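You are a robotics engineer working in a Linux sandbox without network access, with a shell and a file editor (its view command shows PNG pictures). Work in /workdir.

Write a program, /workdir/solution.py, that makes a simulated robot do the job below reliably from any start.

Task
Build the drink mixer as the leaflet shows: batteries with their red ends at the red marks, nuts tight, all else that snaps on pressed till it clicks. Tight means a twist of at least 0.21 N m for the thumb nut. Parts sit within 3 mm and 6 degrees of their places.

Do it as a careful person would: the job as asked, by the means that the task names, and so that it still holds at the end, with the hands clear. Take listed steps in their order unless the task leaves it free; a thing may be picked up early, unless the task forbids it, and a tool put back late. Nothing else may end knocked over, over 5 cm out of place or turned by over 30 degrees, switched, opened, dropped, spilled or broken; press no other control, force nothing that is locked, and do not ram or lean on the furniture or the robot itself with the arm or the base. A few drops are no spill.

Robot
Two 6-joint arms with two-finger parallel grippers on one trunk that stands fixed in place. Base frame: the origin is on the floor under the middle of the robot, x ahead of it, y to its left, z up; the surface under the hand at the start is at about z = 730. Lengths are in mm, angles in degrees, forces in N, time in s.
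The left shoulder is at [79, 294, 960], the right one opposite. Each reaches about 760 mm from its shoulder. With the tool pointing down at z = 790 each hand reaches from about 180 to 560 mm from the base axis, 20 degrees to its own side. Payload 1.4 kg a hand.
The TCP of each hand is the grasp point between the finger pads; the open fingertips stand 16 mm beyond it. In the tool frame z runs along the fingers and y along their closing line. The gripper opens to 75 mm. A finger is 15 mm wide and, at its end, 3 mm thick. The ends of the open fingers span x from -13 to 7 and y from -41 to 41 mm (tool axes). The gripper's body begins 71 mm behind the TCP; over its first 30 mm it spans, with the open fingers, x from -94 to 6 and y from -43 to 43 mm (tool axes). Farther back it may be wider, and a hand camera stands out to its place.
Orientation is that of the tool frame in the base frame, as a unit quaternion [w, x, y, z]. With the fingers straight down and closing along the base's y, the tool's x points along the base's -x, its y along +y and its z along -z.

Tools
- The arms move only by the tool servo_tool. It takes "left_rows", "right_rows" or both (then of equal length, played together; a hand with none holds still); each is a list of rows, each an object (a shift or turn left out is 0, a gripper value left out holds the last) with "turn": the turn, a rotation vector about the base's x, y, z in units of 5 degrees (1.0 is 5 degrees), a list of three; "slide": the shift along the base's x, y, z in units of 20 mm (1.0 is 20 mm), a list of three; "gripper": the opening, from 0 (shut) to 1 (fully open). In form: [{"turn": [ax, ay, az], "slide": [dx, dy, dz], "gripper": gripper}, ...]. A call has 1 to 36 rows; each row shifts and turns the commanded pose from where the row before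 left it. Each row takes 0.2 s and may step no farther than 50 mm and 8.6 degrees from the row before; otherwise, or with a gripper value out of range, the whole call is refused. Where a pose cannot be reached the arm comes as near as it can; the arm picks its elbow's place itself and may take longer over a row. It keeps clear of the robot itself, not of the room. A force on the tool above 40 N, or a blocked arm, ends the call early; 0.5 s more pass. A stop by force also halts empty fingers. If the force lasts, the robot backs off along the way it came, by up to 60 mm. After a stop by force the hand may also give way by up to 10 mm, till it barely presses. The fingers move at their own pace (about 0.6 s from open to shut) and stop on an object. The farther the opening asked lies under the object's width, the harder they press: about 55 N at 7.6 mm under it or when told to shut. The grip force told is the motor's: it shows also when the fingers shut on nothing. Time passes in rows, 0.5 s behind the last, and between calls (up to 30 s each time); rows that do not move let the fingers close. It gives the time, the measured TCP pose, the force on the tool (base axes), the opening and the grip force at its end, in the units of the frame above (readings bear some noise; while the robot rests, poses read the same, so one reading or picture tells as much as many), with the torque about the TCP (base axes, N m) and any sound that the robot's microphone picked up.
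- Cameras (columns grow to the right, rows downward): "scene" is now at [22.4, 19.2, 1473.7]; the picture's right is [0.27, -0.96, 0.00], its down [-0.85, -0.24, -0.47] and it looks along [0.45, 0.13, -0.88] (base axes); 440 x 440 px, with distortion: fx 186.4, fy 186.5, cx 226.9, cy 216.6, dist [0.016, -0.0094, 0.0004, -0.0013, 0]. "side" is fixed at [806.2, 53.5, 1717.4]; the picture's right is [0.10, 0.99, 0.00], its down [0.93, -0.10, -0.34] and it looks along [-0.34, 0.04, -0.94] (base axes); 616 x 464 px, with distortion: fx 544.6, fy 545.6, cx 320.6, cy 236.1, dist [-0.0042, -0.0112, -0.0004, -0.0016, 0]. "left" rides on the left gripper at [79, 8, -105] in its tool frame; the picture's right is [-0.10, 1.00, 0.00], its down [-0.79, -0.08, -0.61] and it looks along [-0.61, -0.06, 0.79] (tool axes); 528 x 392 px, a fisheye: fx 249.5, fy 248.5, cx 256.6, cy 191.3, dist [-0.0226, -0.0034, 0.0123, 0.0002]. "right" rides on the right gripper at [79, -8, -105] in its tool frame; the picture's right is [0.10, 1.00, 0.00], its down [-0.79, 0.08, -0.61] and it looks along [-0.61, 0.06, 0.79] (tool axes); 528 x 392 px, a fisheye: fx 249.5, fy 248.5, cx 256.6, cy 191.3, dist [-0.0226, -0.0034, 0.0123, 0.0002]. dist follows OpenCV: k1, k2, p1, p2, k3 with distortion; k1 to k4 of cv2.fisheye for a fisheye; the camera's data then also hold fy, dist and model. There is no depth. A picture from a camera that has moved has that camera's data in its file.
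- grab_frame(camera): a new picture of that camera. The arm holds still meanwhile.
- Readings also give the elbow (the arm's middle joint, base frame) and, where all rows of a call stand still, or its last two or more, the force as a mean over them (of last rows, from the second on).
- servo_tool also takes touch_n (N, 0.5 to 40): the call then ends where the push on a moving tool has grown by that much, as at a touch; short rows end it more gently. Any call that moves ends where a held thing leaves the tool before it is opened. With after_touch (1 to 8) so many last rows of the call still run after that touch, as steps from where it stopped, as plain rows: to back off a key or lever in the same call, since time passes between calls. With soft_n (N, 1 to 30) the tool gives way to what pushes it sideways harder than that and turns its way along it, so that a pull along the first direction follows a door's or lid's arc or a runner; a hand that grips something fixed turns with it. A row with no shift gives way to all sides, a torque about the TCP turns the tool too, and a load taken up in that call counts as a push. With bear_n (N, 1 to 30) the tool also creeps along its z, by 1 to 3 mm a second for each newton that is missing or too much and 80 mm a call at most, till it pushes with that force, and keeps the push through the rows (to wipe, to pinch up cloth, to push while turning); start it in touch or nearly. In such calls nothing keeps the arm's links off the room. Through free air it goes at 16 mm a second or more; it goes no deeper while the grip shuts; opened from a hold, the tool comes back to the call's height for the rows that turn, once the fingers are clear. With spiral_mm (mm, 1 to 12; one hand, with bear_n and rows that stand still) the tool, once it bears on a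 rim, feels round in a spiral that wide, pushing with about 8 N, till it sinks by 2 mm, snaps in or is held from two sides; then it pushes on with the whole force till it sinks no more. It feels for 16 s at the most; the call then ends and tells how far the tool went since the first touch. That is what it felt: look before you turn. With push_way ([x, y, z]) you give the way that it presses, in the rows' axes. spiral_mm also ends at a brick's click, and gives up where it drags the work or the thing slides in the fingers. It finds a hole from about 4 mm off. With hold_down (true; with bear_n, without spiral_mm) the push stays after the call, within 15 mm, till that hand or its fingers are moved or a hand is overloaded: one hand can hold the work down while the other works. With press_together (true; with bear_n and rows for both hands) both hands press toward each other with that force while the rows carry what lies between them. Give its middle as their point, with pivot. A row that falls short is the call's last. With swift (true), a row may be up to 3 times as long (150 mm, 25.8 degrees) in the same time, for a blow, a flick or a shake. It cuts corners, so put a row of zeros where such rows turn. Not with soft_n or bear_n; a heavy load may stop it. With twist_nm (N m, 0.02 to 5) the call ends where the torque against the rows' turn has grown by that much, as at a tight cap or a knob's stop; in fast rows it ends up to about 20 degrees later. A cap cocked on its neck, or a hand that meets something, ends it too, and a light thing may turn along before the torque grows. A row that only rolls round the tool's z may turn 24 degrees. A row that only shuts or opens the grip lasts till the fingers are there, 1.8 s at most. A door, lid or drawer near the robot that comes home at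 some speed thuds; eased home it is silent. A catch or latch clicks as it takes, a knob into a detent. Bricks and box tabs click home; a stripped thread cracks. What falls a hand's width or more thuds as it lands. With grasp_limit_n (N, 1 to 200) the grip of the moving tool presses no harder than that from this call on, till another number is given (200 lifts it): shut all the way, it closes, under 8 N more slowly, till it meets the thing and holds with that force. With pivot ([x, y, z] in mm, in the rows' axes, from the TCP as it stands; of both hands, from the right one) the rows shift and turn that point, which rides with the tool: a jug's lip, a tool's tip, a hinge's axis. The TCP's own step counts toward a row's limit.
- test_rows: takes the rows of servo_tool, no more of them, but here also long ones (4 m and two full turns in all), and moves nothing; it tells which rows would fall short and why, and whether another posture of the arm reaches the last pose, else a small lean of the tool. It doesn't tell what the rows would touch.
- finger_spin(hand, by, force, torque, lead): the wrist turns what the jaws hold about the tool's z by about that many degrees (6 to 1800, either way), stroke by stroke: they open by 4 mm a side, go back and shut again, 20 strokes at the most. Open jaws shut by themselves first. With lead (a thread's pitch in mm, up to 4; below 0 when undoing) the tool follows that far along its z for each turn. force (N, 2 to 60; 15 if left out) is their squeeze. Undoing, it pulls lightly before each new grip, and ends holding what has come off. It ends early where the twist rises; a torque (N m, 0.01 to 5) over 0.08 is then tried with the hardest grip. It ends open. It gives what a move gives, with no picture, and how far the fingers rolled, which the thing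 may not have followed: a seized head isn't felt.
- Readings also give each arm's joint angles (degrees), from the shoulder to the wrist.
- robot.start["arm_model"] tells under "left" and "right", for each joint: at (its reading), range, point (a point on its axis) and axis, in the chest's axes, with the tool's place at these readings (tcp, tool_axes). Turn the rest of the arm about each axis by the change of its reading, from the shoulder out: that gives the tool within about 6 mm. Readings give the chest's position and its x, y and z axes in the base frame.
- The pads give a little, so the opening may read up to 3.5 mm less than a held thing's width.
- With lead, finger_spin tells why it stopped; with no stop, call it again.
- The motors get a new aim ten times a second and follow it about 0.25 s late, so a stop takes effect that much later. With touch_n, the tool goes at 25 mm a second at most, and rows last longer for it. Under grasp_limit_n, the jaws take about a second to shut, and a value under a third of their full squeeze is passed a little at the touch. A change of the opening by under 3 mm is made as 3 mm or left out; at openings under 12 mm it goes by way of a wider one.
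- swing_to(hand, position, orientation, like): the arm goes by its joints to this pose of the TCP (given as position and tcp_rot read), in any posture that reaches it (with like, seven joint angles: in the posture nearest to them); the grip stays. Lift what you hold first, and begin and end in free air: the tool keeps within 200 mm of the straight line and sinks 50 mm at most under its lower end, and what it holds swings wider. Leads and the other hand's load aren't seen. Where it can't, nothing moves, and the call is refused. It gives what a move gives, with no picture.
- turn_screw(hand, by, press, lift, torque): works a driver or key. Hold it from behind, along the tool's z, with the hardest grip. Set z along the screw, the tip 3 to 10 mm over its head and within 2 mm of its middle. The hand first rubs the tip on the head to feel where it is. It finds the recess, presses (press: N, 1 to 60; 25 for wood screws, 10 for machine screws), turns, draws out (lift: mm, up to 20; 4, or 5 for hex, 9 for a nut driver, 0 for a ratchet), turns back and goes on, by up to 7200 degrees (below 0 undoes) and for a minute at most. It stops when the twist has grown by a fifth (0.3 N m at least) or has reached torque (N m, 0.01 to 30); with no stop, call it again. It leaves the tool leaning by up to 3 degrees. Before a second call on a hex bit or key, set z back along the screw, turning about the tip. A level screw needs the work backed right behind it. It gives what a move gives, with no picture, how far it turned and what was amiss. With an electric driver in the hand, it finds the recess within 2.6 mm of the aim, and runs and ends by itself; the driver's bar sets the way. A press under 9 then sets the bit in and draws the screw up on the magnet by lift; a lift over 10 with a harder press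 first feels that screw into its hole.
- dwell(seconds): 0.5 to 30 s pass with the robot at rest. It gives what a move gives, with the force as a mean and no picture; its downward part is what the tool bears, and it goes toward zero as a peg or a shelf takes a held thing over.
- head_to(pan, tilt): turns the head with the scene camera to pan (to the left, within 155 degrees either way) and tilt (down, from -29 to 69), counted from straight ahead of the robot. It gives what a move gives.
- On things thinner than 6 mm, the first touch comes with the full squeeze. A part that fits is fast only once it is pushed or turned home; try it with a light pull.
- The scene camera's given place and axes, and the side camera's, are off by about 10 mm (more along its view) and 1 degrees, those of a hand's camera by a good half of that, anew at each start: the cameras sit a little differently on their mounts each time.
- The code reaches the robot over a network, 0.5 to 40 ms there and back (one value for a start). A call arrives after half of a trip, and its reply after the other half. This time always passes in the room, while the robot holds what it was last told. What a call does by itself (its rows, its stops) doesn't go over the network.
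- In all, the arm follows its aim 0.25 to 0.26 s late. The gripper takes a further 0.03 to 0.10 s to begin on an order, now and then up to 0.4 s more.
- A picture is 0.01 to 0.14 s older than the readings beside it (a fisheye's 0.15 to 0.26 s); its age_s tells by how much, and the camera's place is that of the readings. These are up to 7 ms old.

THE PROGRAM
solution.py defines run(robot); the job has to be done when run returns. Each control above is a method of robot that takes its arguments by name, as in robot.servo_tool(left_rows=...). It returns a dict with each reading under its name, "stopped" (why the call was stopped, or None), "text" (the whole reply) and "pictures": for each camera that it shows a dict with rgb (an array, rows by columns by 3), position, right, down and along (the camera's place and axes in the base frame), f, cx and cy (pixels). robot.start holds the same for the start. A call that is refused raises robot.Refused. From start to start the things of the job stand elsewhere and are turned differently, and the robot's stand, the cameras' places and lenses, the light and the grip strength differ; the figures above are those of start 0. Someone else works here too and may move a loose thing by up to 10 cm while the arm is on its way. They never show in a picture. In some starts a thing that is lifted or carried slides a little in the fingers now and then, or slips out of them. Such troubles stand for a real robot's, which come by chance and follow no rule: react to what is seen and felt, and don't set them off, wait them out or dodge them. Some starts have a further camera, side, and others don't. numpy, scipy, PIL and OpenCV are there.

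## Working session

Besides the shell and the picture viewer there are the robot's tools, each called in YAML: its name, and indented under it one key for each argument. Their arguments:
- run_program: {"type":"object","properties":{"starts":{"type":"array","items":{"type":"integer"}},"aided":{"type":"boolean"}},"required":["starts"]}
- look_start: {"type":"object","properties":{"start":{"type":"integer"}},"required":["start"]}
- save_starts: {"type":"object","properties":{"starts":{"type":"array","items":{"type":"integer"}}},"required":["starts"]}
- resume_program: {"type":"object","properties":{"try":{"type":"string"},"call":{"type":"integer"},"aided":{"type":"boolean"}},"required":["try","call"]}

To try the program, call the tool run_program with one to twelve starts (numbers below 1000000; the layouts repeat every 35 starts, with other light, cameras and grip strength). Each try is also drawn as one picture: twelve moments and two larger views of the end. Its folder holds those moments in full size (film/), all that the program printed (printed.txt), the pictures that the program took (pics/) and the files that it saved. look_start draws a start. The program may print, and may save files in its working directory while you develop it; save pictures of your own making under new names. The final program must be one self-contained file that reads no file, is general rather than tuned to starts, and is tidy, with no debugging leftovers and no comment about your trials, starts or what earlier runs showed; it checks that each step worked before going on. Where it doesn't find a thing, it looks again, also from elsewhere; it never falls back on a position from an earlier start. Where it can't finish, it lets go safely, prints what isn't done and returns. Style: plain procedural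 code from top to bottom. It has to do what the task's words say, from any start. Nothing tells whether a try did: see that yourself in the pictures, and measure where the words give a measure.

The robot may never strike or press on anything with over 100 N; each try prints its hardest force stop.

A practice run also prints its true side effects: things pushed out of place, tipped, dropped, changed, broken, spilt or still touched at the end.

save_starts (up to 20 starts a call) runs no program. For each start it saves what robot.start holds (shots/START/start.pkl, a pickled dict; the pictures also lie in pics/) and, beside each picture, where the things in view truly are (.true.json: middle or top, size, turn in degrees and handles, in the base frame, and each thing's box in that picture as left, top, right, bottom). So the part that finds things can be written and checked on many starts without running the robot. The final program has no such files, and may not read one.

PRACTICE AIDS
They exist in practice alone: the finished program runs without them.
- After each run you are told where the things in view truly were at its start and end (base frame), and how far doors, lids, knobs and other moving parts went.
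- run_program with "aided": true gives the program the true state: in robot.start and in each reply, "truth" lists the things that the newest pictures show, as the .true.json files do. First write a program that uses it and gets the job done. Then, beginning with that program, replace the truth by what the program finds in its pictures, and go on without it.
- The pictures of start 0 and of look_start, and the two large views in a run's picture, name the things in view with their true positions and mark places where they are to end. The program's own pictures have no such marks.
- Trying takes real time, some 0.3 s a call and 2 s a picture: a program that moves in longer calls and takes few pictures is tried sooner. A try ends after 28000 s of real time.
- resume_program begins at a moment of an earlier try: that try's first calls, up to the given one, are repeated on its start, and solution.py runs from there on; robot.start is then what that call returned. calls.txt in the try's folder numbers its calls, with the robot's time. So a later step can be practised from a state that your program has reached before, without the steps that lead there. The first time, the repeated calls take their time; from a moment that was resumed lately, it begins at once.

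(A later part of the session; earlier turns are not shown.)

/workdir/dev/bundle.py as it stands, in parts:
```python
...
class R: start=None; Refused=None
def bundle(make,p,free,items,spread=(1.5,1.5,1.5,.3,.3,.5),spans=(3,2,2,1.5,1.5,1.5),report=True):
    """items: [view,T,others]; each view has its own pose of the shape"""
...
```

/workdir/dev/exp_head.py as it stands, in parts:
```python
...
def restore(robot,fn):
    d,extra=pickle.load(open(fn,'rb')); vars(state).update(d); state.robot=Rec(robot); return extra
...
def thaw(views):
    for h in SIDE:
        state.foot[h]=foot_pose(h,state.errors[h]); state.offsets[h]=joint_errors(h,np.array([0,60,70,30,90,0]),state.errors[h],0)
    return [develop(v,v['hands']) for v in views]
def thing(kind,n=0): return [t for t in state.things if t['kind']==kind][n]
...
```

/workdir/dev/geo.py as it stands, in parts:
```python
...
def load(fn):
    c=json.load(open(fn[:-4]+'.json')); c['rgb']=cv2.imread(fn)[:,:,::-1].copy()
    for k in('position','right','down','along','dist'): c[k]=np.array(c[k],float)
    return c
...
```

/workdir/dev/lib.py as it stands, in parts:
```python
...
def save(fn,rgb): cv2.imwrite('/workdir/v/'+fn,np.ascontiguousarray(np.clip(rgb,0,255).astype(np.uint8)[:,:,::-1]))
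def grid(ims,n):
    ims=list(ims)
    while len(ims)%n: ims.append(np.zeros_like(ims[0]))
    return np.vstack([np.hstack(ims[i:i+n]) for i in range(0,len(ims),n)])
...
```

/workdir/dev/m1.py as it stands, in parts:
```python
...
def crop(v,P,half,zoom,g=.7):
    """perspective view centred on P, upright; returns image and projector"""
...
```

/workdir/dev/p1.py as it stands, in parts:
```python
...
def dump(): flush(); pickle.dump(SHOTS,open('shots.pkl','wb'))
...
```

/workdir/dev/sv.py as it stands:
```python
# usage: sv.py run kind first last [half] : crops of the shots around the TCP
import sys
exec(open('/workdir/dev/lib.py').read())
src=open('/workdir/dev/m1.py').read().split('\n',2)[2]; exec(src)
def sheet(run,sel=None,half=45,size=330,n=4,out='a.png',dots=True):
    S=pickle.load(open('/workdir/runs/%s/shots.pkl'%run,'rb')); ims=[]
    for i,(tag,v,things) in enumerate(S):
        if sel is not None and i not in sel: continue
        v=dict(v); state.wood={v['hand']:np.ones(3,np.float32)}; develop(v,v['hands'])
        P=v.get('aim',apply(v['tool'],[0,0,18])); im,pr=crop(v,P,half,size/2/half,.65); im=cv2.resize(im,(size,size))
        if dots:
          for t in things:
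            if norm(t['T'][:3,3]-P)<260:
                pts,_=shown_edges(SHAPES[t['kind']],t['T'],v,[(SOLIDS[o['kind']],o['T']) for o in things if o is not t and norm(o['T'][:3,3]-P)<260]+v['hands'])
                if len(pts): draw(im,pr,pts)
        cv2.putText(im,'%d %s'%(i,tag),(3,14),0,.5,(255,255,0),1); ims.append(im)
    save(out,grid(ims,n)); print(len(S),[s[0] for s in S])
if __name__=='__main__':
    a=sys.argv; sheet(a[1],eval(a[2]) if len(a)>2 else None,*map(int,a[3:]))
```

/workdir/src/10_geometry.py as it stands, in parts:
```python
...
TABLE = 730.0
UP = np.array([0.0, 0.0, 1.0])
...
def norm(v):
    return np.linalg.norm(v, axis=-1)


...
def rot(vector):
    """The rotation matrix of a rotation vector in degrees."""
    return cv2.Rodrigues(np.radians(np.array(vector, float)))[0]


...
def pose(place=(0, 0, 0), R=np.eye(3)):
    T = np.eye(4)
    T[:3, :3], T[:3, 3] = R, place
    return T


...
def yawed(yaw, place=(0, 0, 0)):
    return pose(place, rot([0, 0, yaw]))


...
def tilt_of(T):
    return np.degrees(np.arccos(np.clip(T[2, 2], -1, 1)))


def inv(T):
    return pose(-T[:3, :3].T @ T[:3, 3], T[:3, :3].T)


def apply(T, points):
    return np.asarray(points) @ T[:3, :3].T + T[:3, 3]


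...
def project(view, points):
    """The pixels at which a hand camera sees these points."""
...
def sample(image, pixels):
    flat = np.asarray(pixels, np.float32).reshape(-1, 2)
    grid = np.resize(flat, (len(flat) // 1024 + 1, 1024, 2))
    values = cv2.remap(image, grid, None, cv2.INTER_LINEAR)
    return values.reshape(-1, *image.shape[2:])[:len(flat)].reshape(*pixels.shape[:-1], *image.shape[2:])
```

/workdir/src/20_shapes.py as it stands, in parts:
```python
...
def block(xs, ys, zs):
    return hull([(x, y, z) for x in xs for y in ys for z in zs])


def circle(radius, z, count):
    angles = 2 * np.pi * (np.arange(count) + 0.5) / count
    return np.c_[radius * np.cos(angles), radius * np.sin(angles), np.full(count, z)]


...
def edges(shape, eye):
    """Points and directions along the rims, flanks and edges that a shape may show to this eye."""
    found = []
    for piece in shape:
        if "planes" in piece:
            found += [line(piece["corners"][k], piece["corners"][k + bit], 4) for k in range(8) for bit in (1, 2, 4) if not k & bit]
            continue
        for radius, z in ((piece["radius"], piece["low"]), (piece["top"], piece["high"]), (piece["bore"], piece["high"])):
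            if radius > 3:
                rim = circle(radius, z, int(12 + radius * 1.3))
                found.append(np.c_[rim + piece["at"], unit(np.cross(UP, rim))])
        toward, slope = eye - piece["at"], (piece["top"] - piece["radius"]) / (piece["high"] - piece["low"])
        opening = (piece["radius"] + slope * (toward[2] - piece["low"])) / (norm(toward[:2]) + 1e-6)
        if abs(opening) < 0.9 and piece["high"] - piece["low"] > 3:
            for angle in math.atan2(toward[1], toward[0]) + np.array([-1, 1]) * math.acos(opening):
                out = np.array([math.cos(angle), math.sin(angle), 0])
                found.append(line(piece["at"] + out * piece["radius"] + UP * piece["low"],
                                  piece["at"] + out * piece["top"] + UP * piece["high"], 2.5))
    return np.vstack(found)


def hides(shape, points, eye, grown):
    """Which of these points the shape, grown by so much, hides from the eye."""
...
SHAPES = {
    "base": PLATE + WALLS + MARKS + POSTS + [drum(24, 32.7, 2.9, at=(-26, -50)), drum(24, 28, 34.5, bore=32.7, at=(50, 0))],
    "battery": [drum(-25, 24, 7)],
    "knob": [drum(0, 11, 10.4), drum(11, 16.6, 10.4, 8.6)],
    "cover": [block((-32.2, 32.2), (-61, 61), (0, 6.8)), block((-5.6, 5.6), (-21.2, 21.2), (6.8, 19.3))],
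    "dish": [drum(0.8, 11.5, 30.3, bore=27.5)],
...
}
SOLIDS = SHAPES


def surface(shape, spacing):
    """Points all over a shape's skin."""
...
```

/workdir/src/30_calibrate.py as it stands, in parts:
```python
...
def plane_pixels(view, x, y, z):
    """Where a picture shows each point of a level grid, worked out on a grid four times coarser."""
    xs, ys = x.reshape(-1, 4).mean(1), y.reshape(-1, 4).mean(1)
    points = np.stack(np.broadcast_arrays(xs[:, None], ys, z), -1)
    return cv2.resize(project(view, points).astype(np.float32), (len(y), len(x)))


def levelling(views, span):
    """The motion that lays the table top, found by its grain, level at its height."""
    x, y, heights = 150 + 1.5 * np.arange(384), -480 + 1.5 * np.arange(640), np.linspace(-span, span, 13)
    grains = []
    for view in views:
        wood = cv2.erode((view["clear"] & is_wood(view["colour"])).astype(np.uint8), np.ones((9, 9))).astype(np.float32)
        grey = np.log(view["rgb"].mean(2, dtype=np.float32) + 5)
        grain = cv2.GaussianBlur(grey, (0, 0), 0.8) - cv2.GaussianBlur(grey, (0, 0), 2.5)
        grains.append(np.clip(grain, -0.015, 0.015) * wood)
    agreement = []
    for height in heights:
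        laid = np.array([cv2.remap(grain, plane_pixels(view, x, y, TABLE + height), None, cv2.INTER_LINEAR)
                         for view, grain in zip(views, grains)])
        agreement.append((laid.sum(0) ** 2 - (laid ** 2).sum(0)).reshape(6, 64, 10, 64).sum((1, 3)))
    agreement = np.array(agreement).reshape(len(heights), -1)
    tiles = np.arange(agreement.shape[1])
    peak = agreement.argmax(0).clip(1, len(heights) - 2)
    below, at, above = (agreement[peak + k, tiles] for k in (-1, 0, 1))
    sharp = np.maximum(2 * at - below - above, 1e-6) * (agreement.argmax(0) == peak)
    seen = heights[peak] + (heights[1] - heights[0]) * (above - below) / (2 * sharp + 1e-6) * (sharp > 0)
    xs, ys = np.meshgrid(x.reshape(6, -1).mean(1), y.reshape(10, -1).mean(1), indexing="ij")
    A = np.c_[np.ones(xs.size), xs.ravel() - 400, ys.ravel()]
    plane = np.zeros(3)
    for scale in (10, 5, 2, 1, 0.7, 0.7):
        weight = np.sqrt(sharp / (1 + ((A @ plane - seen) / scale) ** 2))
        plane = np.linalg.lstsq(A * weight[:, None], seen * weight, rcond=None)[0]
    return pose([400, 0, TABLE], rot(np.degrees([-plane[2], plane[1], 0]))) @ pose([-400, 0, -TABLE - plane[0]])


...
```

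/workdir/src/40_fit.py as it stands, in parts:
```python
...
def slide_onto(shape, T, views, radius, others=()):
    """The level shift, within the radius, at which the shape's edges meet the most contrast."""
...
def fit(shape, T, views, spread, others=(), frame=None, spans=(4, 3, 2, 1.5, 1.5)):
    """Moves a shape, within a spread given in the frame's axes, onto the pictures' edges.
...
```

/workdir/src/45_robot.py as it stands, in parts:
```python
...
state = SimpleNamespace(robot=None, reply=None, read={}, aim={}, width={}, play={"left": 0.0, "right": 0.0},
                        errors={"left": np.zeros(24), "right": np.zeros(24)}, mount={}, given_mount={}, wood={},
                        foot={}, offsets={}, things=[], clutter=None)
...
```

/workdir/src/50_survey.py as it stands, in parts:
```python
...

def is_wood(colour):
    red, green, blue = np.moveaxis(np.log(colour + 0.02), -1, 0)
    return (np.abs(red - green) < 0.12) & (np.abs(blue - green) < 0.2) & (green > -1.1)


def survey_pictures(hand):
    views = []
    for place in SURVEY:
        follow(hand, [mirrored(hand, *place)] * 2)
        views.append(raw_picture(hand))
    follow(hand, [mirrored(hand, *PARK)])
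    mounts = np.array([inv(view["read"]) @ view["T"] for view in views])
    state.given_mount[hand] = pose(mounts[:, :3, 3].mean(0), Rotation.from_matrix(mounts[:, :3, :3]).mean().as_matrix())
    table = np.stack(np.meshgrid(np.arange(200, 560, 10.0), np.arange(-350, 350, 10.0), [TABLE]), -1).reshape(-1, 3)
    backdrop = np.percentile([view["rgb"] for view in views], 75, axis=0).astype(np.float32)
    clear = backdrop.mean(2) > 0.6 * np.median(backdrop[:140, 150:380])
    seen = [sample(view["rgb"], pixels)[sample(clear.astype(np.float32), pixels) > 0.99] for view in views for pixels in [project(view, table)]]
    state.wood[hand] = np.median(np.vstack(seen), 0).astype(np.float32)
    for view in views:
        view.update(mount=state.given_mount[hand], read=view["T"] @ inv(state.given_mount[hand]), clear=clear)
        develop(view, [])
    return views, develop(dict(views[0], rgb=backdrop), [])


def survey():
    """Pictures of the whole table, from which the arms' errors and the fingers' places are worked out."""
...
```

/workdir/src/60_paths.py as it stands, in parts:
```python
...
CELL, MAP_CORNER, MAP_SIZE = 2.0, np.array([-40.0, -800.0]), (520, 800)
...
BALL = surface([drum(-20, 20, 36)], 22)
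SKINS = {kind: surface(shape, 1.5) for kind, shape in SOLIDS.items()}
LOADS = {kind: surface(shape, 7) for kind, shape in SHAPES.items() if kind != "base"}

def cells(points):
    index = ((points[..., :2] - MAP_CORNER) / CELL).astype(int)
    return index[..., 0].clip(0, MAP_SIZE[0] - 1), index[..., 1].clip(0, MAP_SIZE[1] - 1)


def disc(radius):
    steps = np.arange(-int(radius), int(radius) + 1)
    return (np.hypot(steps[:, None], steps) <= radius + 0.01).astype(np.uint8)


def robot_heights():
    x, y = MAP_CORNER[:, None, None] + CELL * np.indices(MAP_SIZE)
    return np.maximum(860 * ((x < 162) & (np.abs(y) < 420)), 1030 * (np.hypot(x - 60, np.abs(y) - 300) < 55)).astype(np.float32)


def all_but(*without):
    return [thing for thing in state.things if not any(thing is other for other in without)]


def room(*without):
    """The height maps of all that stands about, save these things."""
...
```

View /workdir/v/a.png

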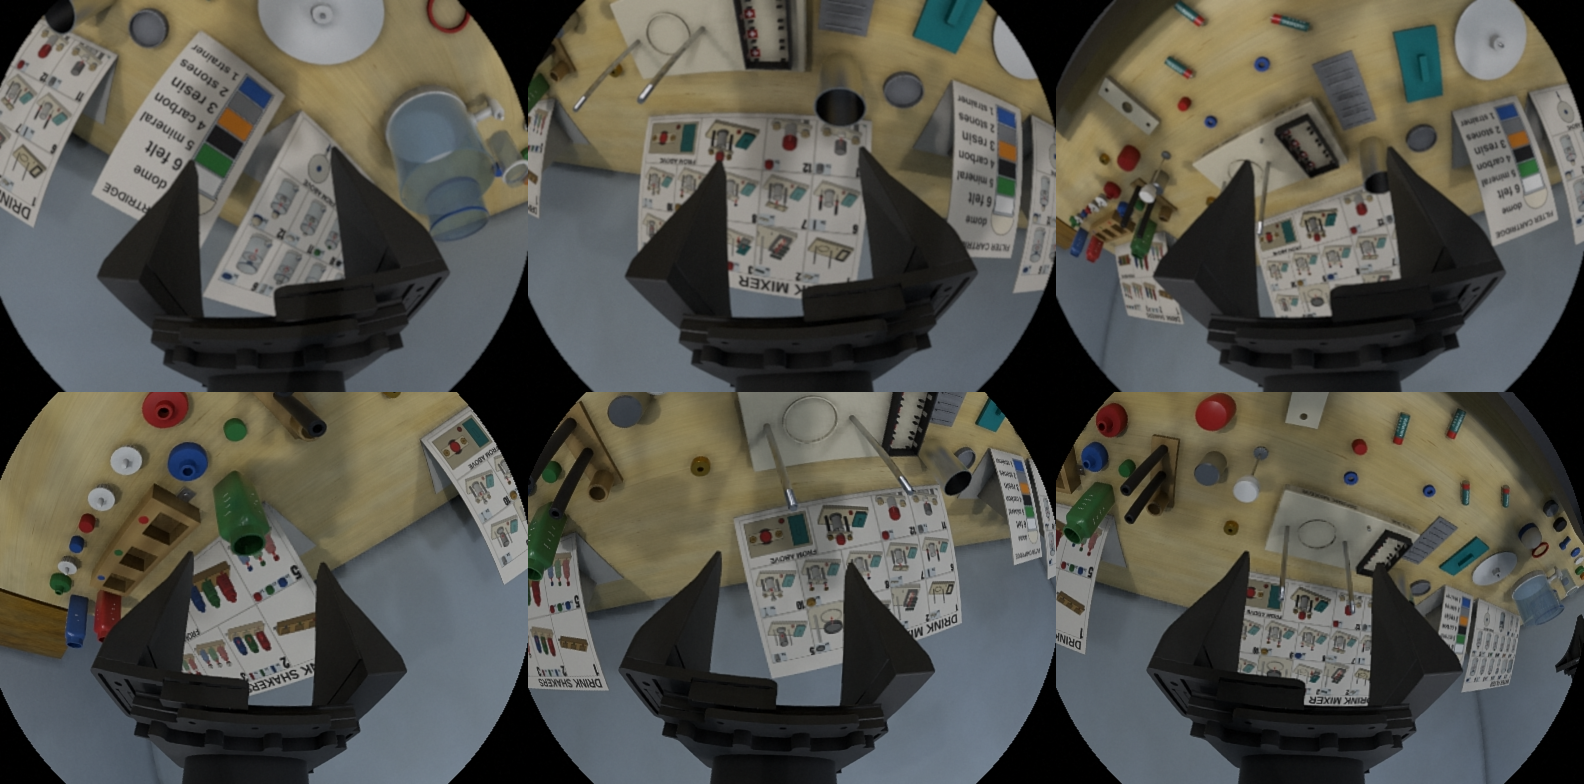

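```bash
cd /workdir; cat > src/42_find.py <<'E'
# ---------------------------------------------------------------- finding the parts
# A paint is a range of log(red / green), log(blue / green) and log(green), all zero for the table.

PAINTS = {"red": ((0.5, -0.4, -4), (4, 0.7, 2)), "teal": ((-4, 0.03, -2), (-0.25, 0.62, 2)), "blue": ((-4, 0.6, -2.5), (0, 4, 2)),
          "brass": ((-0.05, -4, -2), (0.5, -0.33, 2)), "dark": ((-0.35, -0.1, -4), (0.3, 0.7, -0.95)),
          "pale": ((-0.25, 0.1, -0.55), (0.06, 0.55, 2)), "grey": ((-0.3, 0.14, -1.3), (0.08, 0.65, 2))}
LYING = rot([0, 90, 0])
RESTS = {kind: [pose()] for kind in SHAPES}
RESTS["battery"] = [pose([0, 0, 7.5], LYING), pose([0, 0, 14], rot([0, 65, 0])), pose([0, 0, 14], rot([0, 115, 0]))]
RESTS["sleeve"] = [pose([0, 0, 8]), pose([-57, 0, 9], LYING)]
RESTS["whisk"] = [pose(), pose([-56, 0, 10.5], rot([0, 87.6, 0]))]
COUNTS = {"base": 1, "cover": 1, "bridge": 1, "beaker": 1, "sleeve": 2, "cap": 1, "motor": 1, "dish": 1, "whisk": 1,
          "battery": 4, "nut": 2, "knob": 1, "ring": 2}


def lattice(xs, ys, zs):
    return np.array([(x, y, z) for x in xs for y in ys for z in zs], float)


def outline(x, y, z):
    return np.vstack([lattice(np.linspace(-x, x, 5), (-y, y), [z]), lattice((-x, x), np.linspace(-y, y, 5), [z])])


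def spot(paint, z, inner, outer):
    return [(paint, 1, np.vstack([circle(inner, z, 8), circle(inner * 0.6, z, 4)])), (paint, -1, circle(outer, z, 12))]


# Points of each part that show a paint, and points beside it that do not, each group with its weight.
PROBES = {
    "base": [("pale", 0.6, lattice((-40, 20, 80, 122), (-64, -25, 25, 64), [24])), ("dark", 0.6, outline(28, 57, 36) - [86, 0, 0]),
             ("pale", -0.6, outline(142, 84, 24)), ("dark", -0.6, outline(42, 71, 36) - [86, 0, 0])],
    "battery": [("teal", 0.65, lattice([0], [0], (-17, -10, -3, 4))), ("red", 0.6, lattice([0], [0], (15, 18))),
                ("teal", -0.6, lattice([0], (-12, 12), (-15, 0))), ("red", -0.6, lattice([0], (-12, 12), [16]))],
    "knob": spot("red", 12, 6, 17),
    "cover": [("teal", 1, outline(27, 56, 6)), ("teal", -1, outline(38, 67, 6))],
    "dish": spot("grey", 6, 24, 37),
    "beaker": spot("dark", 90, 18, 36),
    "sleeve": [("dark", 1, lattice([0], [0], range(15, 112, 16))), ("dark", -1, lattice([0], (-19, 19), (60, 85, 110)))],
    "bridge": [("pale", 1, outline(63, 17, 12)), ("pale", -0.8, outline(74, 28, 12)), ("pale", -0.3, circle(5, 12, 3))],
    "ring": spot("blue", 6, 8, 17),
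    "nut": spot("brass", 12, 10, 20),
    "whisk": [("grey", 1, lattice([0], (-8, 0, 8), (102, 108))), ("grey", -1, lattice([0], (-22, 22), [108])),
              ("grey", 0.3, lattice([0], (-5, 5), [4]))],
    "motor": spot("grey", 40, 15, 27),
    "cap": spot("red", 30, 19, 32),
}


def tones(view):
    red, green, blue = np.moveaxis(np.log(cv2.GaussianBlur(view["colour"], (0, 0), 0.6) + 0.03), -1, 0)
    return np.dstack([red - green, blue - green, green])


def painted(view, paint):
    """How well each pixel matches a paint, and whether it shows the room at all."""
    if paint not in view:
        low, high = np.array(PAINTS[paint], np.float32)
        inside = np.minimum(tones(view) - low, high - tones(view)) / np.float32([0.15, 0.1, 0.4])
        shown = view["field"] * view["clear"]
        view[paint] = (255 * np.dstack([np.clip(inside.min(2) + 0.5, 0, 1) * shown, shown])).astype(np.uint8)
    return view[paint]


def likely_places(kind, rest, views, area, count, layers):
    """The poses in this area at which a part's probes meet their paints best."""
    x, y = (low - 150 + 2.0 * np.arange(4 * int((high - low + 300) / 8)) for low, high in area)
    symmetric = kind not in ("base", "cover", "bridge", "sleeve", "whisk") and tilt_of(rest) < 1
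    yaws = np.array([0] if symmetric else np.arange(0, 360, 4 if kind == "base" else 45 if tilt_of(rest) < 1 and kind in ("sleeve", "whisk") else 8))
    best, best_yaw = np.full((len(x) - 150, len(y) - 150), -9, np.float32), np.zeros((len(x) - 150, len(y) - 150))
    for yaw in yaws:
        score = np.zeros_like(best)
        for paint, weight, points in PROBES[kind]:
            for i, j, level in np.round(apply(yawed(yaw) @ rest, points) / [2, 2, 6]).astype(int):
                if (paint, level) not in layers:
                    total = sum(cv2.remap(painted(view, paint), plane_pixels(view, x, y, TABLE + 6 * level), None,
                                          cv2.INTER_LINEAR).astype(np.float32) for view in views)
                    layers[paint, level] = total[..., 0] / (total[..., 1] + 100)
                i, j = min(max(i, -75), 74), min(max(j, -75), 74)
                score += np.float32(weight / len(points)) * layers[paint, level][75 + i:i - 75, 75 + j:j - 75]
        best_yaw[score > best] = yaw
        best = np.maximum(best, score)
    best = cv2.GaussianBlur(best, (0, 0), 0.7)
    i, j = np.nonzero((best == ndimage.maximum_filter(best, 9)) & (best > 0.12))
    return [yawed(best_yaw[i[k], j[k]], [x[75 + i[k]], y[75 + j[k]], TABLE]) @ rest for k in np.argsort(-best[i, j])[:count]]


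def open_to(view, points, others):
    eye = view["T"][:3, 3]
    free = np.ones(len(points), bool)
    for shape, place in others:
        free &= ~hides(shape, apply(inv(place), points), apply(inv(place), eye), 0)
    return free


def paint_match(kind, T, views, others):
    score = 0
    for paint, weight, points in PROBES[kind]:
        points = apply(T, points)
        total = sum(open_to(view, points, others) @ sample(painted(view, paint), project(view, points)).astype(float) for view in views)
        score += weight * total[0] / (total[1] + 100)
    return score


def nearest_views(views, T, others, count):
    middle = T[None, :3, 3] + 10 * UP
    seeing = [view for view in views if sample(view["field"] * view["clear"], project(view, middle))[0] > 0.99 and open_to(view, middle, others)[0]]
    return sorted(seeing, key=lambda view: norm(view["T"][:3, 3] - middle[0]))[:count]


def shapes_near(things, place, radius=260):
    return [(SHAPES[thing["kind"]], thing["T"]) for thing in things if norm(thing["T"][:2, 3] - place[:2]) < radius]


def leeway(kind):
    """How far, in mm and degrees, a part that stands about may be from a first guess."""
    return [3, 3, 2.5, 6, 6, 6] if kind == "battery" else [3, 3, 1, 0.3, 0.3, 4]


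def search(kind, views, area, known, wanted=1, layers=None):
    """Candidates for a kind of part, best first, each with a score from 0 to 1."""
    found, layers = [], {} if layers is None else layers
    for rest in RESTS[kind]:
        for T in likely_places(kind, rest, views, area, wanted + 5, layers):
            middle = apply(T, MIDDLES[kind])
            others = shapes_near(known, middle)
            seeing = nearest_views(views, pose(middle), others, 8)
            if seeing and not any(overlaps(kind, T, other) for other in known):
                T = slide_onto(SHAPES[kind], T, seeing[:4], 4, others)
                T, match = fit(SHAPES[kind], T, seeing, leeway(kind), others, pose(apply(T, MIDDLES[kind])))
                colour = paint_match(kind, T, seeing, others)
                found.append({"kind": kind, "T": T, "score": match * min(max(colour, 0) / 0.7, 1), "parts": (match, colour)})
        found.sort(key=lambda thing: -thing["score"])
        found = [thing for n, thing in enumerate(found) if not any(overlaps(kind, thing["T"], other) for other in found[:n])]
        if sum(thing["score"] > 0.45 for thing in found) >= wanted:
            break
    return found


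MIDDLES = {kind: np.array([0, 0, (points[:, 2].min() + points[:, 2].max()) / 2 if kind != "base" else 12])
           for kind, shape in SHAPES.items() for points in [surface(shape, 30)]}


def overlaps(kind, T, other):
    """Whether a part at this pose would stand inside another."""
    middle = apply(inv(other["T"]) @ T, MIDDLES[kind])
    solid = [dict(piece, bore=0) for piece in SHAPES[other["kind"]]]
    return hides(solid, middle[None], middle + 0.5, 4)[0]
E
cat > dev/f1.py <<'E'
exec(open('/workdir/dev/bundle.py').read())
NAME={'mixer base':'base','drip dish':'dish','steel beaker':'beaker','motor bridge':'bridge','post sleeve':'sleeve','buffer ring':'ring','whisk':'whisk','mixer battery':'battery','thumb nut':'nut','battery cover':'cover'}
def truth(s):
    th={}
    for f in glob.glob(f'/workdir/shots/{s%35}/pics/*.true.json'):
        for t in json.load(open(f))['things']: th[(t['name'],tuple(t['centre']))]=t
    return [(NAME[k[0]],np.array(k[1]),t) for k,t in th.items()]
if __name__=='__main__':
  for s in map(int,sys.argv[1:]):
    views=thaw(restore(R(),glob.glob('/workdir/runs/*_start%d/survey.pkl'%s)[-1])['views']); tr=truth(s); known=[]; layers={}; t0=time.time()
    for kind,n in COUNTS.items():
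        c=search(kind,views,((160,860),(-620,620)),known,n,layers); known+=c[:n]; out=[]
        for t in c[:n+2]:
            m=apply(t['T'],MIDDLES[kind]); d=[norm((p-m)[:2]) for k,p,_ in tr if k==kind]
            out.append('%.2f(%.2f,%.2f)@%d,%d%s'%(t['score'],*t['parts'],*m[:2],'*' if d and min(d)<25 else ''))
        print(s,kind,*out[:n],'|',*out[n:])
    print(time.time()-t0)
E
python3 dev/f1.py 0 13 > v/o1.txt & python3 dev/f1.py 28 2; wait; cat v/o1.txt
```

```text
28 base 0.54(0.54,1.05)@542,11* |
28 cover 0.60(0.60,1.00)@286,80* |
28 bridge 0.73(0.73,1.00)@469,-165* | 0.15(0.26,0.40)@457,-131* 0.11(0.22,0.33)@605,348
28 beaker 0.54(0.54,0.99)@647,215* | 0.23(0.29,0.55)@658,482 0.05(0.13,0.28)@488,-307
28 sleeve 0.59(0.59,0.78)@469,-312* 0.54(0.54,0.82)@519,-313* | 0.04(0.19,0.13)@488,89 0.02(0.19,0.08)@531,127
28 cap 0.55(0.55,0.86)@329,-55 | 0.19(0.23,0.57)@427,-412 0.12(0.25,0.33)@767,75
28 motor 0.65(0.65,0.91)@644,-241 | 0.14(0.21,0.45)@325,422 0.12(0.26,0.32)@424,-490
28 dish 0.57(0.57,0.95)@605,307* | 0.31(0.36,0.60)@328,431 0.19(0.26,0.51)@455,204
28 whisk 0.24(0.24,0.79)@710,-575 | 0.24(0.24,1.12)@437,-540 0.24(0.24,1.12)@237,454
28 battery 0.64(0.64,1.02)@429,22* 0.62(0.62,1.23)@404,265* 0.58(0.58,0.82)@322,291* 0.54(0.54,0.90)@405,-98* | 0.19(0.24,0.55)@390,286* 0.15(0.20,0.53)@377,251
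28 nut 0.63(0.63,0.90)@554,-254* 0.61(0.61,0.93)@354,-182* | 0.10(0.15,0.47)@563,-311 0.09(0.16,0.38)@557,-607
28 knob 0.57(0.57,0.94)@436,123 | 0.12(0.20,0.44)@445,-424
28 ring 0.74(0.74,0.94)@670,124* 0.69(0.69,0.98)@668,-153* | 0.37(0.39,0.66)@271,618 0.24(0.42,0.40)@251,616
21.64027762413025
2 base 0.50(0.50,0.97)@493,6* | 0.14(0.24,0.40)@480,178
2 cover 0.60(0.60,1.00)@414,301* |
2 bridge 0.70(0.70,0.94)@266,-161* | 0.09(0.16,0.38)@392,434 0.08(0.14,0.42)@230,-216
2 beaker 0.42(0.42,0.98)@551,187* | 0.16(0.21,0.55)@576,463 0.06(0.21,0.20)@453,-336
2 sleeve 0.66(0.66,0.87)@432,-335* 0.63(0.63,0.97)@482,-334* | 0.04(0.12,0.26)@182,437 0.03(0.17,0.12)@439,66
2 cap 0.56(0.56,0.82)@349,-263 | 0.20(0.28,0.51)@396,-436 0.12(0.31,0.28)@727,-109
2 motor 0.57(0.57,0.96)@438,-247 | 0.16(0.25,0.44)@391,-521 0.15(0.23,0.45)@390,-584
2 dish 0.48(0.48,0.98)@561,284* | 0.28(0.36,0.54)@253,397 0.15(0.19,0.54)@390,178
2 whisk 0.61(0.61,1.15)@397,-183* | 0.22(0.22,0.73)@574,365 0.21(0.21,0.75)@565,498
2 battery 0.61(0.61,1.01)@269,-26* 0.58(0.58,1.05)@292,148* 0.55(0.55,1.11)@210,37* 0.51(0.51,1.04)@239,232* | 0.15(0.19,0.54)@235,24* 0.13(0.17,0.51)@292,0
2 nut 0.67(0.67,0.84)@561,-189* 0.60(0.60,0.88)@316,-348* | 0.13(0.15,0.59)@526,-329 0.08(0.22,0.27)@510,-618
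2 knob 0.55(0.55,0.99)@327,-60 | 0.10(0.18,0.40)@413,-449
2 ring 0.76(0.76,0.99)@381,-43* 0.74(0.74,0.99)@332,85* | 0.37(0.38,0.68)@186,582 0.11(0.19,0.41)@464,-467
19.632964372634888
0 base 0.42(0.42,0.97)@610,123 |
0 cover 0.54(0.54,0.93)@502,432 | 0.09(0.18,0.34)@478,456
0 bridge 0.63(0.63,0.77)@740,-94 | 0.12(0.18,0.46)@294,547 0.07(0.13,0.40)@542,-350
0 beaker 0.47(0.47,0.98)@627,324 | 0.13(0.24,0.39)@654,619 0.07(0.17,0.28)@547,-181
0 sleeve 0.52(0.52,0.75)@524,-177* 0.46(0.46,0.88)@574,-175* | 0.04(0.11,0.26)@210,-610 0.03(0.08,0.27)@209,-565
0 cap 0.35(0.35,0.84)@358,151 | 0.18(0.22,0.59)@488,-281 0.11(0.28,0.27)@782,84
0 motor 0.38(0.38,1.00)@419,6 | 0.15(0.22,0.46)@334,547 0.12(0.17,0.48)@485,-426
0 dish 0.49(0.49,0.92)@620,423 | 0.27(0.33,0.57)@332,552 0.16(0.21,0.54)@470,335
0 whisk 0.44(0.44,0.79)@483,41* | 0.23(0.23,1.19)@612,573 0.23(0.23,0.70)@671,596
0 battery 0.53(0.53,1.21)@383,304 0.44(0.44,0.85)@414,195* 0.36(0.43,0.58)@510,388 0.30(0.31,0.67)@305,353 | 0.19(0.26,0.51)@541,399 0.18(0.37,0.34)@509,383
0 nut 0.48(0.48,0.97)@358,-48* 0.47(0.47,0.92)@389,-108* | 0.07(0.13,0.35)@619,-550 0.06(0.16,0.24)@626,-171
0 knob 0.50(0.50,0.98)@457,247 | 0.20(0.23,0.62)@502,-513 0.08(0.14,0.40)@510,-284
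0 ring 0.61(0.61,0.96)@498,250 0.54(0.54,0.77)@394,457 | 0.14(0.20,0.48)@502,-562 0.09(0.17,0.35)@590,-336
22.107926845550537
13 base 0.50(0.50,1.01)@577,16* |
13 cover 0.65(0.65,1.00)@407,103* |
13 bridge 0.70(0.70,0.95)@484,-155* | 0.11(0.17,0.43)@326,427 0.08(0.13,0.41)@439,-109
13 beaker 0.49(0.49,0.97)@698,228* | 0.24(0.24,0.71)@686,491 0.08(0.13,0.44)@540,-302
13 sleeve 0.56(0.56,0.80)@516,-300* 0.52(0.52,0.94)@566,-300* | 0.06(0.14,0.31)@272,497 0.05(0.14,0.26)@630,116
13 cap 0.48(0.48,0.80)@430,-302 | 0.18(0.21,0.63)@475,-400 0.11(0.27,0.27)@800,-156
13 motor 0.67(0.67,0.95)@715,-263 | 0.15(0.24,0.45)@366,427 0.13(0.17,0.51)@471,-471
13 dish 0.48(0.48,0.99)@599,314* | 0.28(0.32,0.60)@363,439 0.17(0.24,0.51)@561,213
13 whisk 0.22(0.22,0.77)@697,461 | 0.22(0.22,0.99)@487,-533 0.20(0.20,0.78)@755,-553
13 battery 0.59(0.59,1.13)@371,199* 0.55(0.55,0.86)@412,13* 0.53(0.53,1.17)@496,353* 0.17(0.23,0.51)@416,350 | 0.15(0.22,0.47)@477,368* 0.14(0.18,0.52)@483,331
13 nut 0.61(0.61,0.90)@519,-220* 0.58(0.58,0.84)@325,-157* | 0.09(0.16,0.39)@607,-591 0.03(0.15,0.16)@753,538
13 knob 0.23(0.24,0.68)@471,-619 | 0.11(0.19,0.41)@492,-413 0.10(0.17,0.43)@489,-390
13 ring 0.74(0.74,0.98)@351,-13* 0.61(0.61,0.90)@711,22* | 0.10(0.16,0.43)@652,490 0.09(0.20,0.31)@577,-462
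24.360522985458374
```

```bash
cd /workdir; python3 - <<'E'
s=open('src/42_find.py').read()
s=s.replace('''    "whisk": [("grey", 1, lattice([0], (-8, 0, 8), (102, 108))), ("grey", -1, lattice([0], (-22, 22), [108])),
              ("grey", 0.3, lattice([0], (-5, 5), [4]))],''','''    "whisk": [("grey", 0.8, circle(7, 105, 6)), ("grey", -1, circle(25, 105, 8)), ("grey", 0.4, circle(4, 5, 3)), ("grey", -0.4, circle(21, 5, 8))],''')
s=s.replace('''("dark", -1, lattice([0], (-19, 19), (60, 85, 110)))]''','''("dark", -1, np.vstack([circle(20, z, 6) for z in (70, 105)]))]''')
s=s.replace('''    symmetric = kind not in ("base", "cover", "bridge", "sleeve", "whisk") and tilt_of(rest) < 1
    yaws = np.array([0] if symmetric else np.arange(0, 360, 4 if kind == "base" else 45 if tilt_of(rest) < 1 and kind in ("sleeve", "whisk") else 8))
''','''    yaws = [0] if kind not in OBLONG and tilt_of(rest) < 1 else range(0, 360, 4 if kind == "base" else 6)
''')
s=s.replace('LYING = ','OBLONG = ("base", "cover", "bridge")\nLYING = ',1).replace('wanted + 5','wanted + 7')
open('src/42_find.py','w').write(s)
s=open('dev/f1.py').read().replace("known+=c[:n]","known+=[t for t in c[:n] if t['score']>.28]").replace("print(s,kind,","if min([t['score'] for t in c[:n]]+[len(c)>=n])<.4 or len(c)>n and c[n]['score']>.3: print(s,kind,")
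open('dev/f1.py','w').write(s)
E
python3 dev/f1.py 0 13 > v/o1.txt & python3 dev/f1.py 28 2; wait; cat v/o1.txt;  cat > dev/t.py <<'E'
exec(open('/workdir/dev/bundle.py').read())
ims=[]
for s,P in((13,[772,262,737]),(28,[648,-68,740]),(0,[510,388,740])):
    views=thaw(restore(R(),'/workdir/runs/008_start%d/survey.pkl'%s)['views'])
    for v in nearest_views(views,pose(P),[],6): ims.append(cv2.resize(crop(v,P,70,1.8,.8)[0],(252,252)))
    while len(ims)%6: ims.append(ims[0]*0)
save('a.png',grid(ims,6))
E
python3 dev/t.py
```

```text
28 dish 0.57(0.57,0.95)@605,307* | 0.31(0.36,0.60)@328,431 0.19(0.26,0.51)@455,204
28 whisk 0.23(0.23,0.71)@249,559 | 0.22(0.22,0.85)@248,468 0.21(0.24,0.62)@425,-553
28 ring 0.74(0.74,0.94)@670,124* 0.69(0.69,0.98)@668,-153* | 0.37(0.39,0.66)@271,618 0.24(0.42,0.40)@251,616
25.02019762992859
2 ring 0.76(0.76,0.99)@381,-43* 0.74(0.74,0.99)@332,85* | 0.37(0.38,0.68)@186,582 0.11(0.19,0.41)@464,-467
20.140020847320557
0 cap 0.35(0.35,0.84)@358,151 | 0.18(0.22,0.59)@488,-281 0.11(0.28,0.27)@782,84
0 motor 0.38(0.38,1.00)@419,6 | 0.15(0.22,0.46)@334,547 0.12(0.17,0.48)@485,-426
0 battery 0.53(0.53,1.21)@383,304 0.45(0.46,0.69)@306,352 0.44(0.44,0.85)@414,195* 0.36(0.44,0.58)@510,388 | 0.20(0.22,0.64)@538,397 0.20(0.24,0.56)@468,253
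29.022536039352417
13 battery 0.58(0.58,1.13)@371,199* 0.55(0.55,0.86)@412,13* 0.53(0.53,1.17)@496,353* 0.15(0.23,0.47)@478,368* | 0.15(0.21,0.51)@405,324 0.15(0.21,0.51)@417,350
28.33090043067932
```

View /workdir/v/a.png

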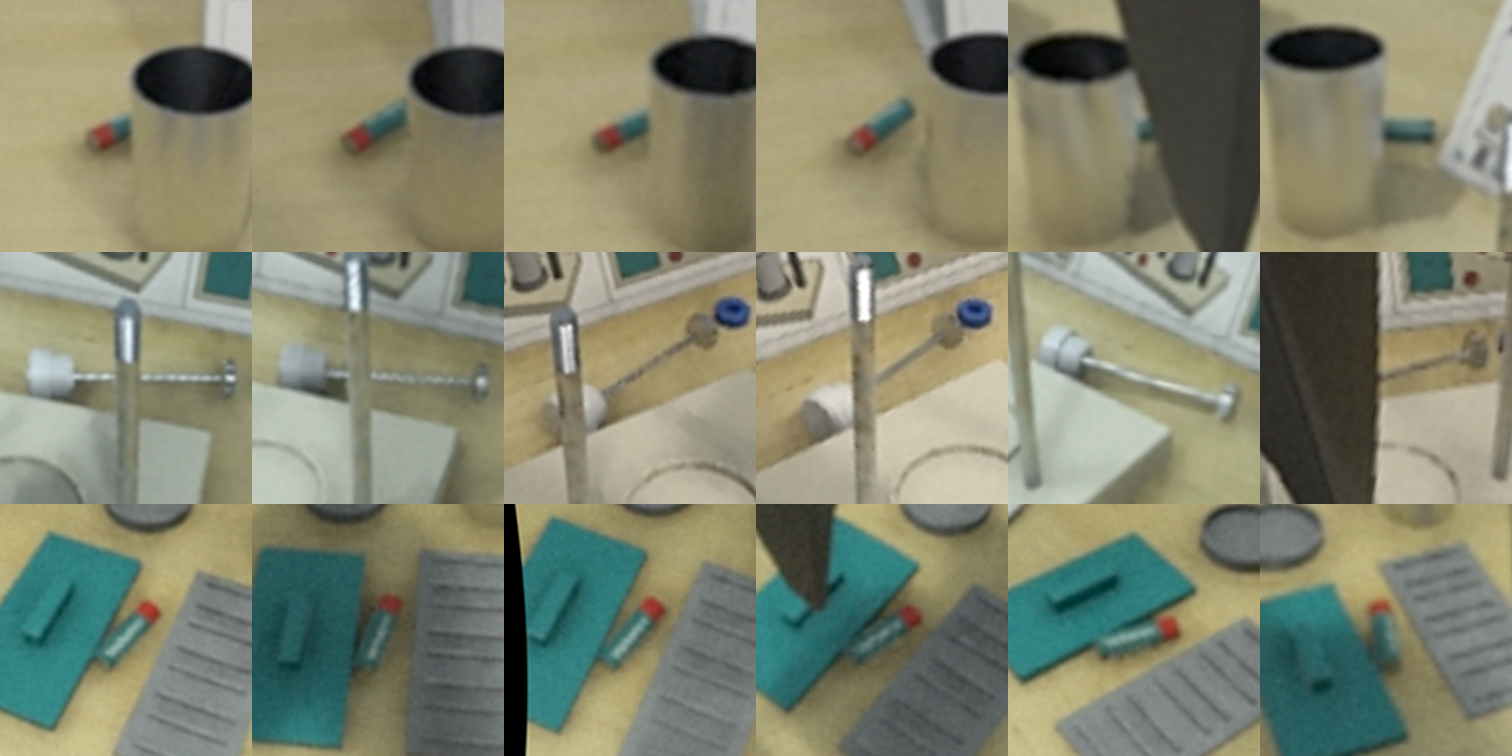

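```bash
cd /workdir; python3 - <<'E'
s=open('src/42_find.py').read()
s=s.replace('''RESTS["battery"] = [pose([0, 0, 7.5], LYING), pose([0, 0, 14], rot([0, 65, 0])), pose([0, 0, 14], rot([0, 115, 0]))]''','''RESTS["battery"] = [pose([0, 0, 8], LYING)]''')
s=s.replace('''COUNTS = {"base": 1, "cover": 1,''','''COUNTS = {"base": 1, "tray": 1, "cover": 1,''').replace('OBLONG = ("base", "cover", "bridge")','OBLONG = ("base", "tray", "cover", "bridge")')
s=s.replace('''    "dish": spot(''','''    "tray": [("grey", 1, outline(56, 24, 4)), ("grey", -1, outline(70, 38, 4))],
    "dish": spot(''')
a=s.index('def likely_places'); b=s.index('def open_to')
s=s[:a]+'''def add_depth(views, things):
    """Enters in each picture how far off, pixel by pixel, these things hide what lies behind them."""
    for view in views:
        depth = np.full(view["field"].shape, np.inf, np.float32)
        for thing in things:
            points = apply(thing["T"], SKINS[thing["kind"]])
            pixels = np.round(project(view, points)).astype(int).clip(0, np.array(depth.shape[::-1]) - 1)
            np.minimum.at(depth, (pixels[:, 1], pixels[:, 0]), norm(points - view["T"][:3, 3]).astype(np.float32))
        view["depth"] = np.minimum(view.get("depth", np.inf), cv2.erode(depth, np.ones((3, 3))))


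def laid_out(view, image, x, y, z):
    """An image of this picture laid onto a level grid, and how far each point of the grid is from the camera."""
    eye = view["T"][:3, 3]
    away = np.sqrt(((x - eye[0]) ** 2 + (z - eye[2]) ** 2).astype(np.float32)[:, None] + ((y - eye[1]) ** 2).astype(np.float32))
    return cv2.remap(image, plane_pixels(view, x, y, z), None, cv2.INTER_NEAREST if image.ndim == 2 else cv2.INTER_LINEAR), away


def paint_layer(paint, views, x, y, z):
    """The share of the pictures that show this paint, at each point of a level grid."""
    total = np.zeros((len(x), len(y), 2), np.float32)
    for view in views:
        depth, away = laid_out(view, view["depth"], x, y, z)
        total += laid_out(view, painted(view, paint), x, y, z)[0] * (away < depth + 6)[..., None]
    return total[..., 0] / (total[..., 1] + 30 + 8 * len(views))


def likely_places(kind, rest, views, area, count):
    """The poses in this area at which a part's probes meet their paints best."""
    x, y = (low - 150 + 2.0 * np.arange(4 * int((high - low + 300) / 8)) for low, high in area)
    yaws = [0] if kind not in OBLONG and tilt_of(rest) < 1 else range(0, 360, 4 if kind == "base" else 6)
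    best, best_yaw, layers = np.full((len(x) - 150, len(y) - 150), -9, np.float32), np.zeros((len(x) - 150, len(y) - 150)), {}
    for yaw in yaws:
        score = np.zeros_like(best)
        for paint, weight, points in PROBES[kind]:
            for i, j, level in np.round(apply(yawed(yaw) @ rest, points) / [2, 2, 6]).astype(int).clip([-75, -75, 0], 74):
                if (paint, level) not in layers:
                    layers[paint, level] = paint_layer(paint, views, x, y, TABLE + 6 * level)
                score += np.float32(weight / len(points)) * layers[paint, level][75 + i:i - 75, 75 + j:j - 75]
        best_yaw[score > best] = yaw
        best = np.maximum(best, score)
    best = cv2.GaussianBlur(best, (0, 0), 0.7)
    i, j = np.nonzero((best == ndimage.maximum_filter(best, 15)) & (best > 0.12))
    return [yawed(best_yaw[i[k], j[k]], [x[75 + i[k]], y[75 + j[k]], TABLE]) @ rest for k in np.argsort(-best[i, j])[:count]]


'''+s[b:]
s=s.replace('wanted=1, layers=None','wanted=1').replace('found, layers = [], {} if layers is None else layers','found = []').replace('wanted + 7, layers)','wanted + 7)')
s=s.replace('[3, 3, 2.5, 6, 6, 6] if kind == "battery"','[3, 3, 2.5, 2, 2, 6] if kind == "battery"')
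a=s.index('MIDDLES = '); b=s.index('def overlaps'); s=s[:a]+s[b:]
open('src/42_find.py','w').write(s)
s=open('src/20_shapes.py').read()
s=s.replace('SOLIDS = SHAPES\n','').replace('''    "battery":''','''    "tray": [block((-63, 63), (-30, 30), (0, 5))],
    "battery":''')
s+='''

SKINS = {kind: surface(shape, 1.5) for kind, shape in SHAPES.items()}
MIDDLES = {kind: UP * (12 if kind == "base" else (skin[:, 2].min() + skin[:, 2].max()) / 2) for kind, skin in SKINS.items()}
'''
open('src/20_shapes.py','w').write(s)
s=open('src/60_paths.py').read()
s=s.replace('SKINS = {kind: surface(shape, 1.5) for kind, shape in SOLIDS.items()}\n','')
s=s.replace('''def all_but(''','''def map_clutter(views):
    """The heights of all that is not a known thing, and where the table top is bare.
    Space is free where pictures look through it at the table or at a known thing."""
    x, y = (corner + 2 * CELL * (np.arange(size // 2) + 0.5) for corner, size in zip(MAP_CORNER, MAP_SIZE))
    sights = []
    for view in views:
        wood = cv2.erode(is_wood(view).astype(np.uint8), np.ones((2, 2)))
        sights.append(np.where(np.isfinite(view["depth"]), view["depth"] + 4, 1e4 * wood).astype(np.float32) * view["field"] * view["clear"])
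    heights = np.full((len(x), len(y)), TABLE + 280, np.float32)
    for z in TABLE + np.array([160, 130, 100, 80, 60, 45, 32, 22, 14, 7, 0]):
        heights[sum(np.greater(*laid_out(view, sight, x, y, z)).astype(int) for view, sight in zip(views, sights)) >= 2] = z
    heights = cv2.resize(ndimage.median_filter(heights, 3), MAP_SIZE[::-1], interpolation=cv2.INTER_NEAREST)
    for thing in state.things:
        heights[footprint(thing, 2)] = TABLE
    bare = cv2.morphologyEx((heights == TABLE).astype(np.uint8), cv2.MORPH_OPEN, disc(4))
    edge = ndimage.median_filter(bare.argmax(0), 151).clip(None, 170)
    heights[np.arange(MAP_SIZE[0])[:, None] < edge + 3] = TABLE
    return np.maximum(heights, robot_heights()), (bare > 0) & (np.arange(MAP_SIZE[0])[:, None] > edge)


def footprint(thing, margin, T=None):
    covered = np.zeros(MAP_SIZE, np.uint8)
    i, j = cells(apply(thing["T"] if T is None else T, LOADS[thing["kind"]]))
    cv2.fillConvexPoly(covered, cv2.convexHull(np.c_[j, i]), 1)
    return cv2.dilate(covered, disc(margin / CELL)) > 0


def all_but(''').replace(''' for kind, shape in SHAPES.items() if kind != "base"}''',' for kind, shape in SHAPES.items()}')
open('src/60_paths.py','w').write(s)
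s=open('src/50_survey.py').read()
a=s.index('def is_wood'); b=s.index('def survey_pictures'); s=s[:a]+s[b:]
open('src/50_survey.py','w').write(s)
s=open('src/30_calibrate.py').read().replace('is_wood(view["colour"])','is_wood(view)'); open('src/30_calibrate.py','w').write(s)
s=open('src/42_find.py').read().replace('''def painted(''','''def is_wood(view):
    redness, blueness, brightness = np.moveaxis(tones(view), -1, 0)
    return (redness > -0.09) & (redness < 0.08) & (blueness > -0.2) & (blueness < 0.11) & (brightness > -1.1)


def painted(''');open('src/42_find.py','w').write(s)
s=open('dev/f1.py').read().replace('known,n,layers); known+=[t for t in c[:n] if t[\'score\']>.28]','known,n); new=[t for t in c[:n] if t[\'score\']>.28]; known+=new; add_depth(views,new)').replace("layers={};","add_depth(views,[]);")
s=s.replace("    print(time.time()-t0)","    state.things=known; state.clutter,state.bare=map_clutter(views); print(time.time()-t0); pickle.dump((known,state.clutter,state.bare),open('/workdir/v/found%d.pkl'%s,'wb'))")
s=s.replace("if __name__","""def map_picture():
    h=room()[0]; im=cv2.applyColorMap((np.sqrt((h-TABLE).clip(0,280)/280)*255).astype(np.uint8),cv2.COLORMAP_TURBO)[...,::-1].copy(); im[state.bare&(h==TABLE)]=235
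    return np.ascontiguousarray(im[::-1,::-1][40:440,40:760])
if __name__""")
open('dev/f1.py','w').write(s)
E
sed -i 's/SOLIDS/SHAPES/g' dev/*.py
python3 dev/f1.py 0 13 > v/o1.txt & python3 dev/f1.py 28 2; wait; cat v/o1.txt;  cat > dev/t.py <<'E'
exec(open('/workdir/dev/f1.py').read().split('if __name__==')[0]); ims=[]
for s in(0,13,28,2):
    state.things,state.clutter,state.bare=pickle.load(open('v/found%d.pkl'%s,'rb')); ims.append(map_picture())
save('a.png',grid(ims,2))
E
python3 dev/t.py
```

```text
28 tray 0.65(0.65,0.94)@490,203 | 0.30(0.37,0.57)@656,397 0.27(0.35,0.53)@464,-173
28 dish 0.57(0.57,0.95)@605,307* | 0.31(0.36,0.60)@328,431 0.15(0.20,0.52)@614,393
28 whisk 0.25(0.25,0.78)@245,551 | 0.23(0.23,0.77)@681,-18 0.22(0.22,0.85)@248,463
32.29183387756348
2 tray 0.50(0.50,0.95)@425,179 | 0.30(0.36,0.58)@744,-485 0.22(0.28,0.55)@580,379
2 ring 0.76(0.76,0.99)@381,-43* 0.74(0.74,0.99)@332,85* | 0.37(0.38,0.68)@186,582 0.11(0.20,0.38)@466,-466
28.18472671508789
0 cap 0.35(0.35,0.84)@358,151 | 0.18(0.22,0.59)@488,-281 0.10(0.23,0.30)@771,337
0 motor 0.38(0.38,1.00)@419,6 | 0.15(0.22,0.46)@334,547 0.12(0.17,0.48)@485,-426
0 battery 0.53(0.53,1.21)@383,304 0.45(0.45,0.71)@306,352 0.43(0.43,0.86)@415,195* 0.37(0.44,0.59)@510,388 | 0.20(0.27,0.52)@541,399 0.16(0.20,0.54)@365,327
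34.36800694465637
27.057142734527588
```

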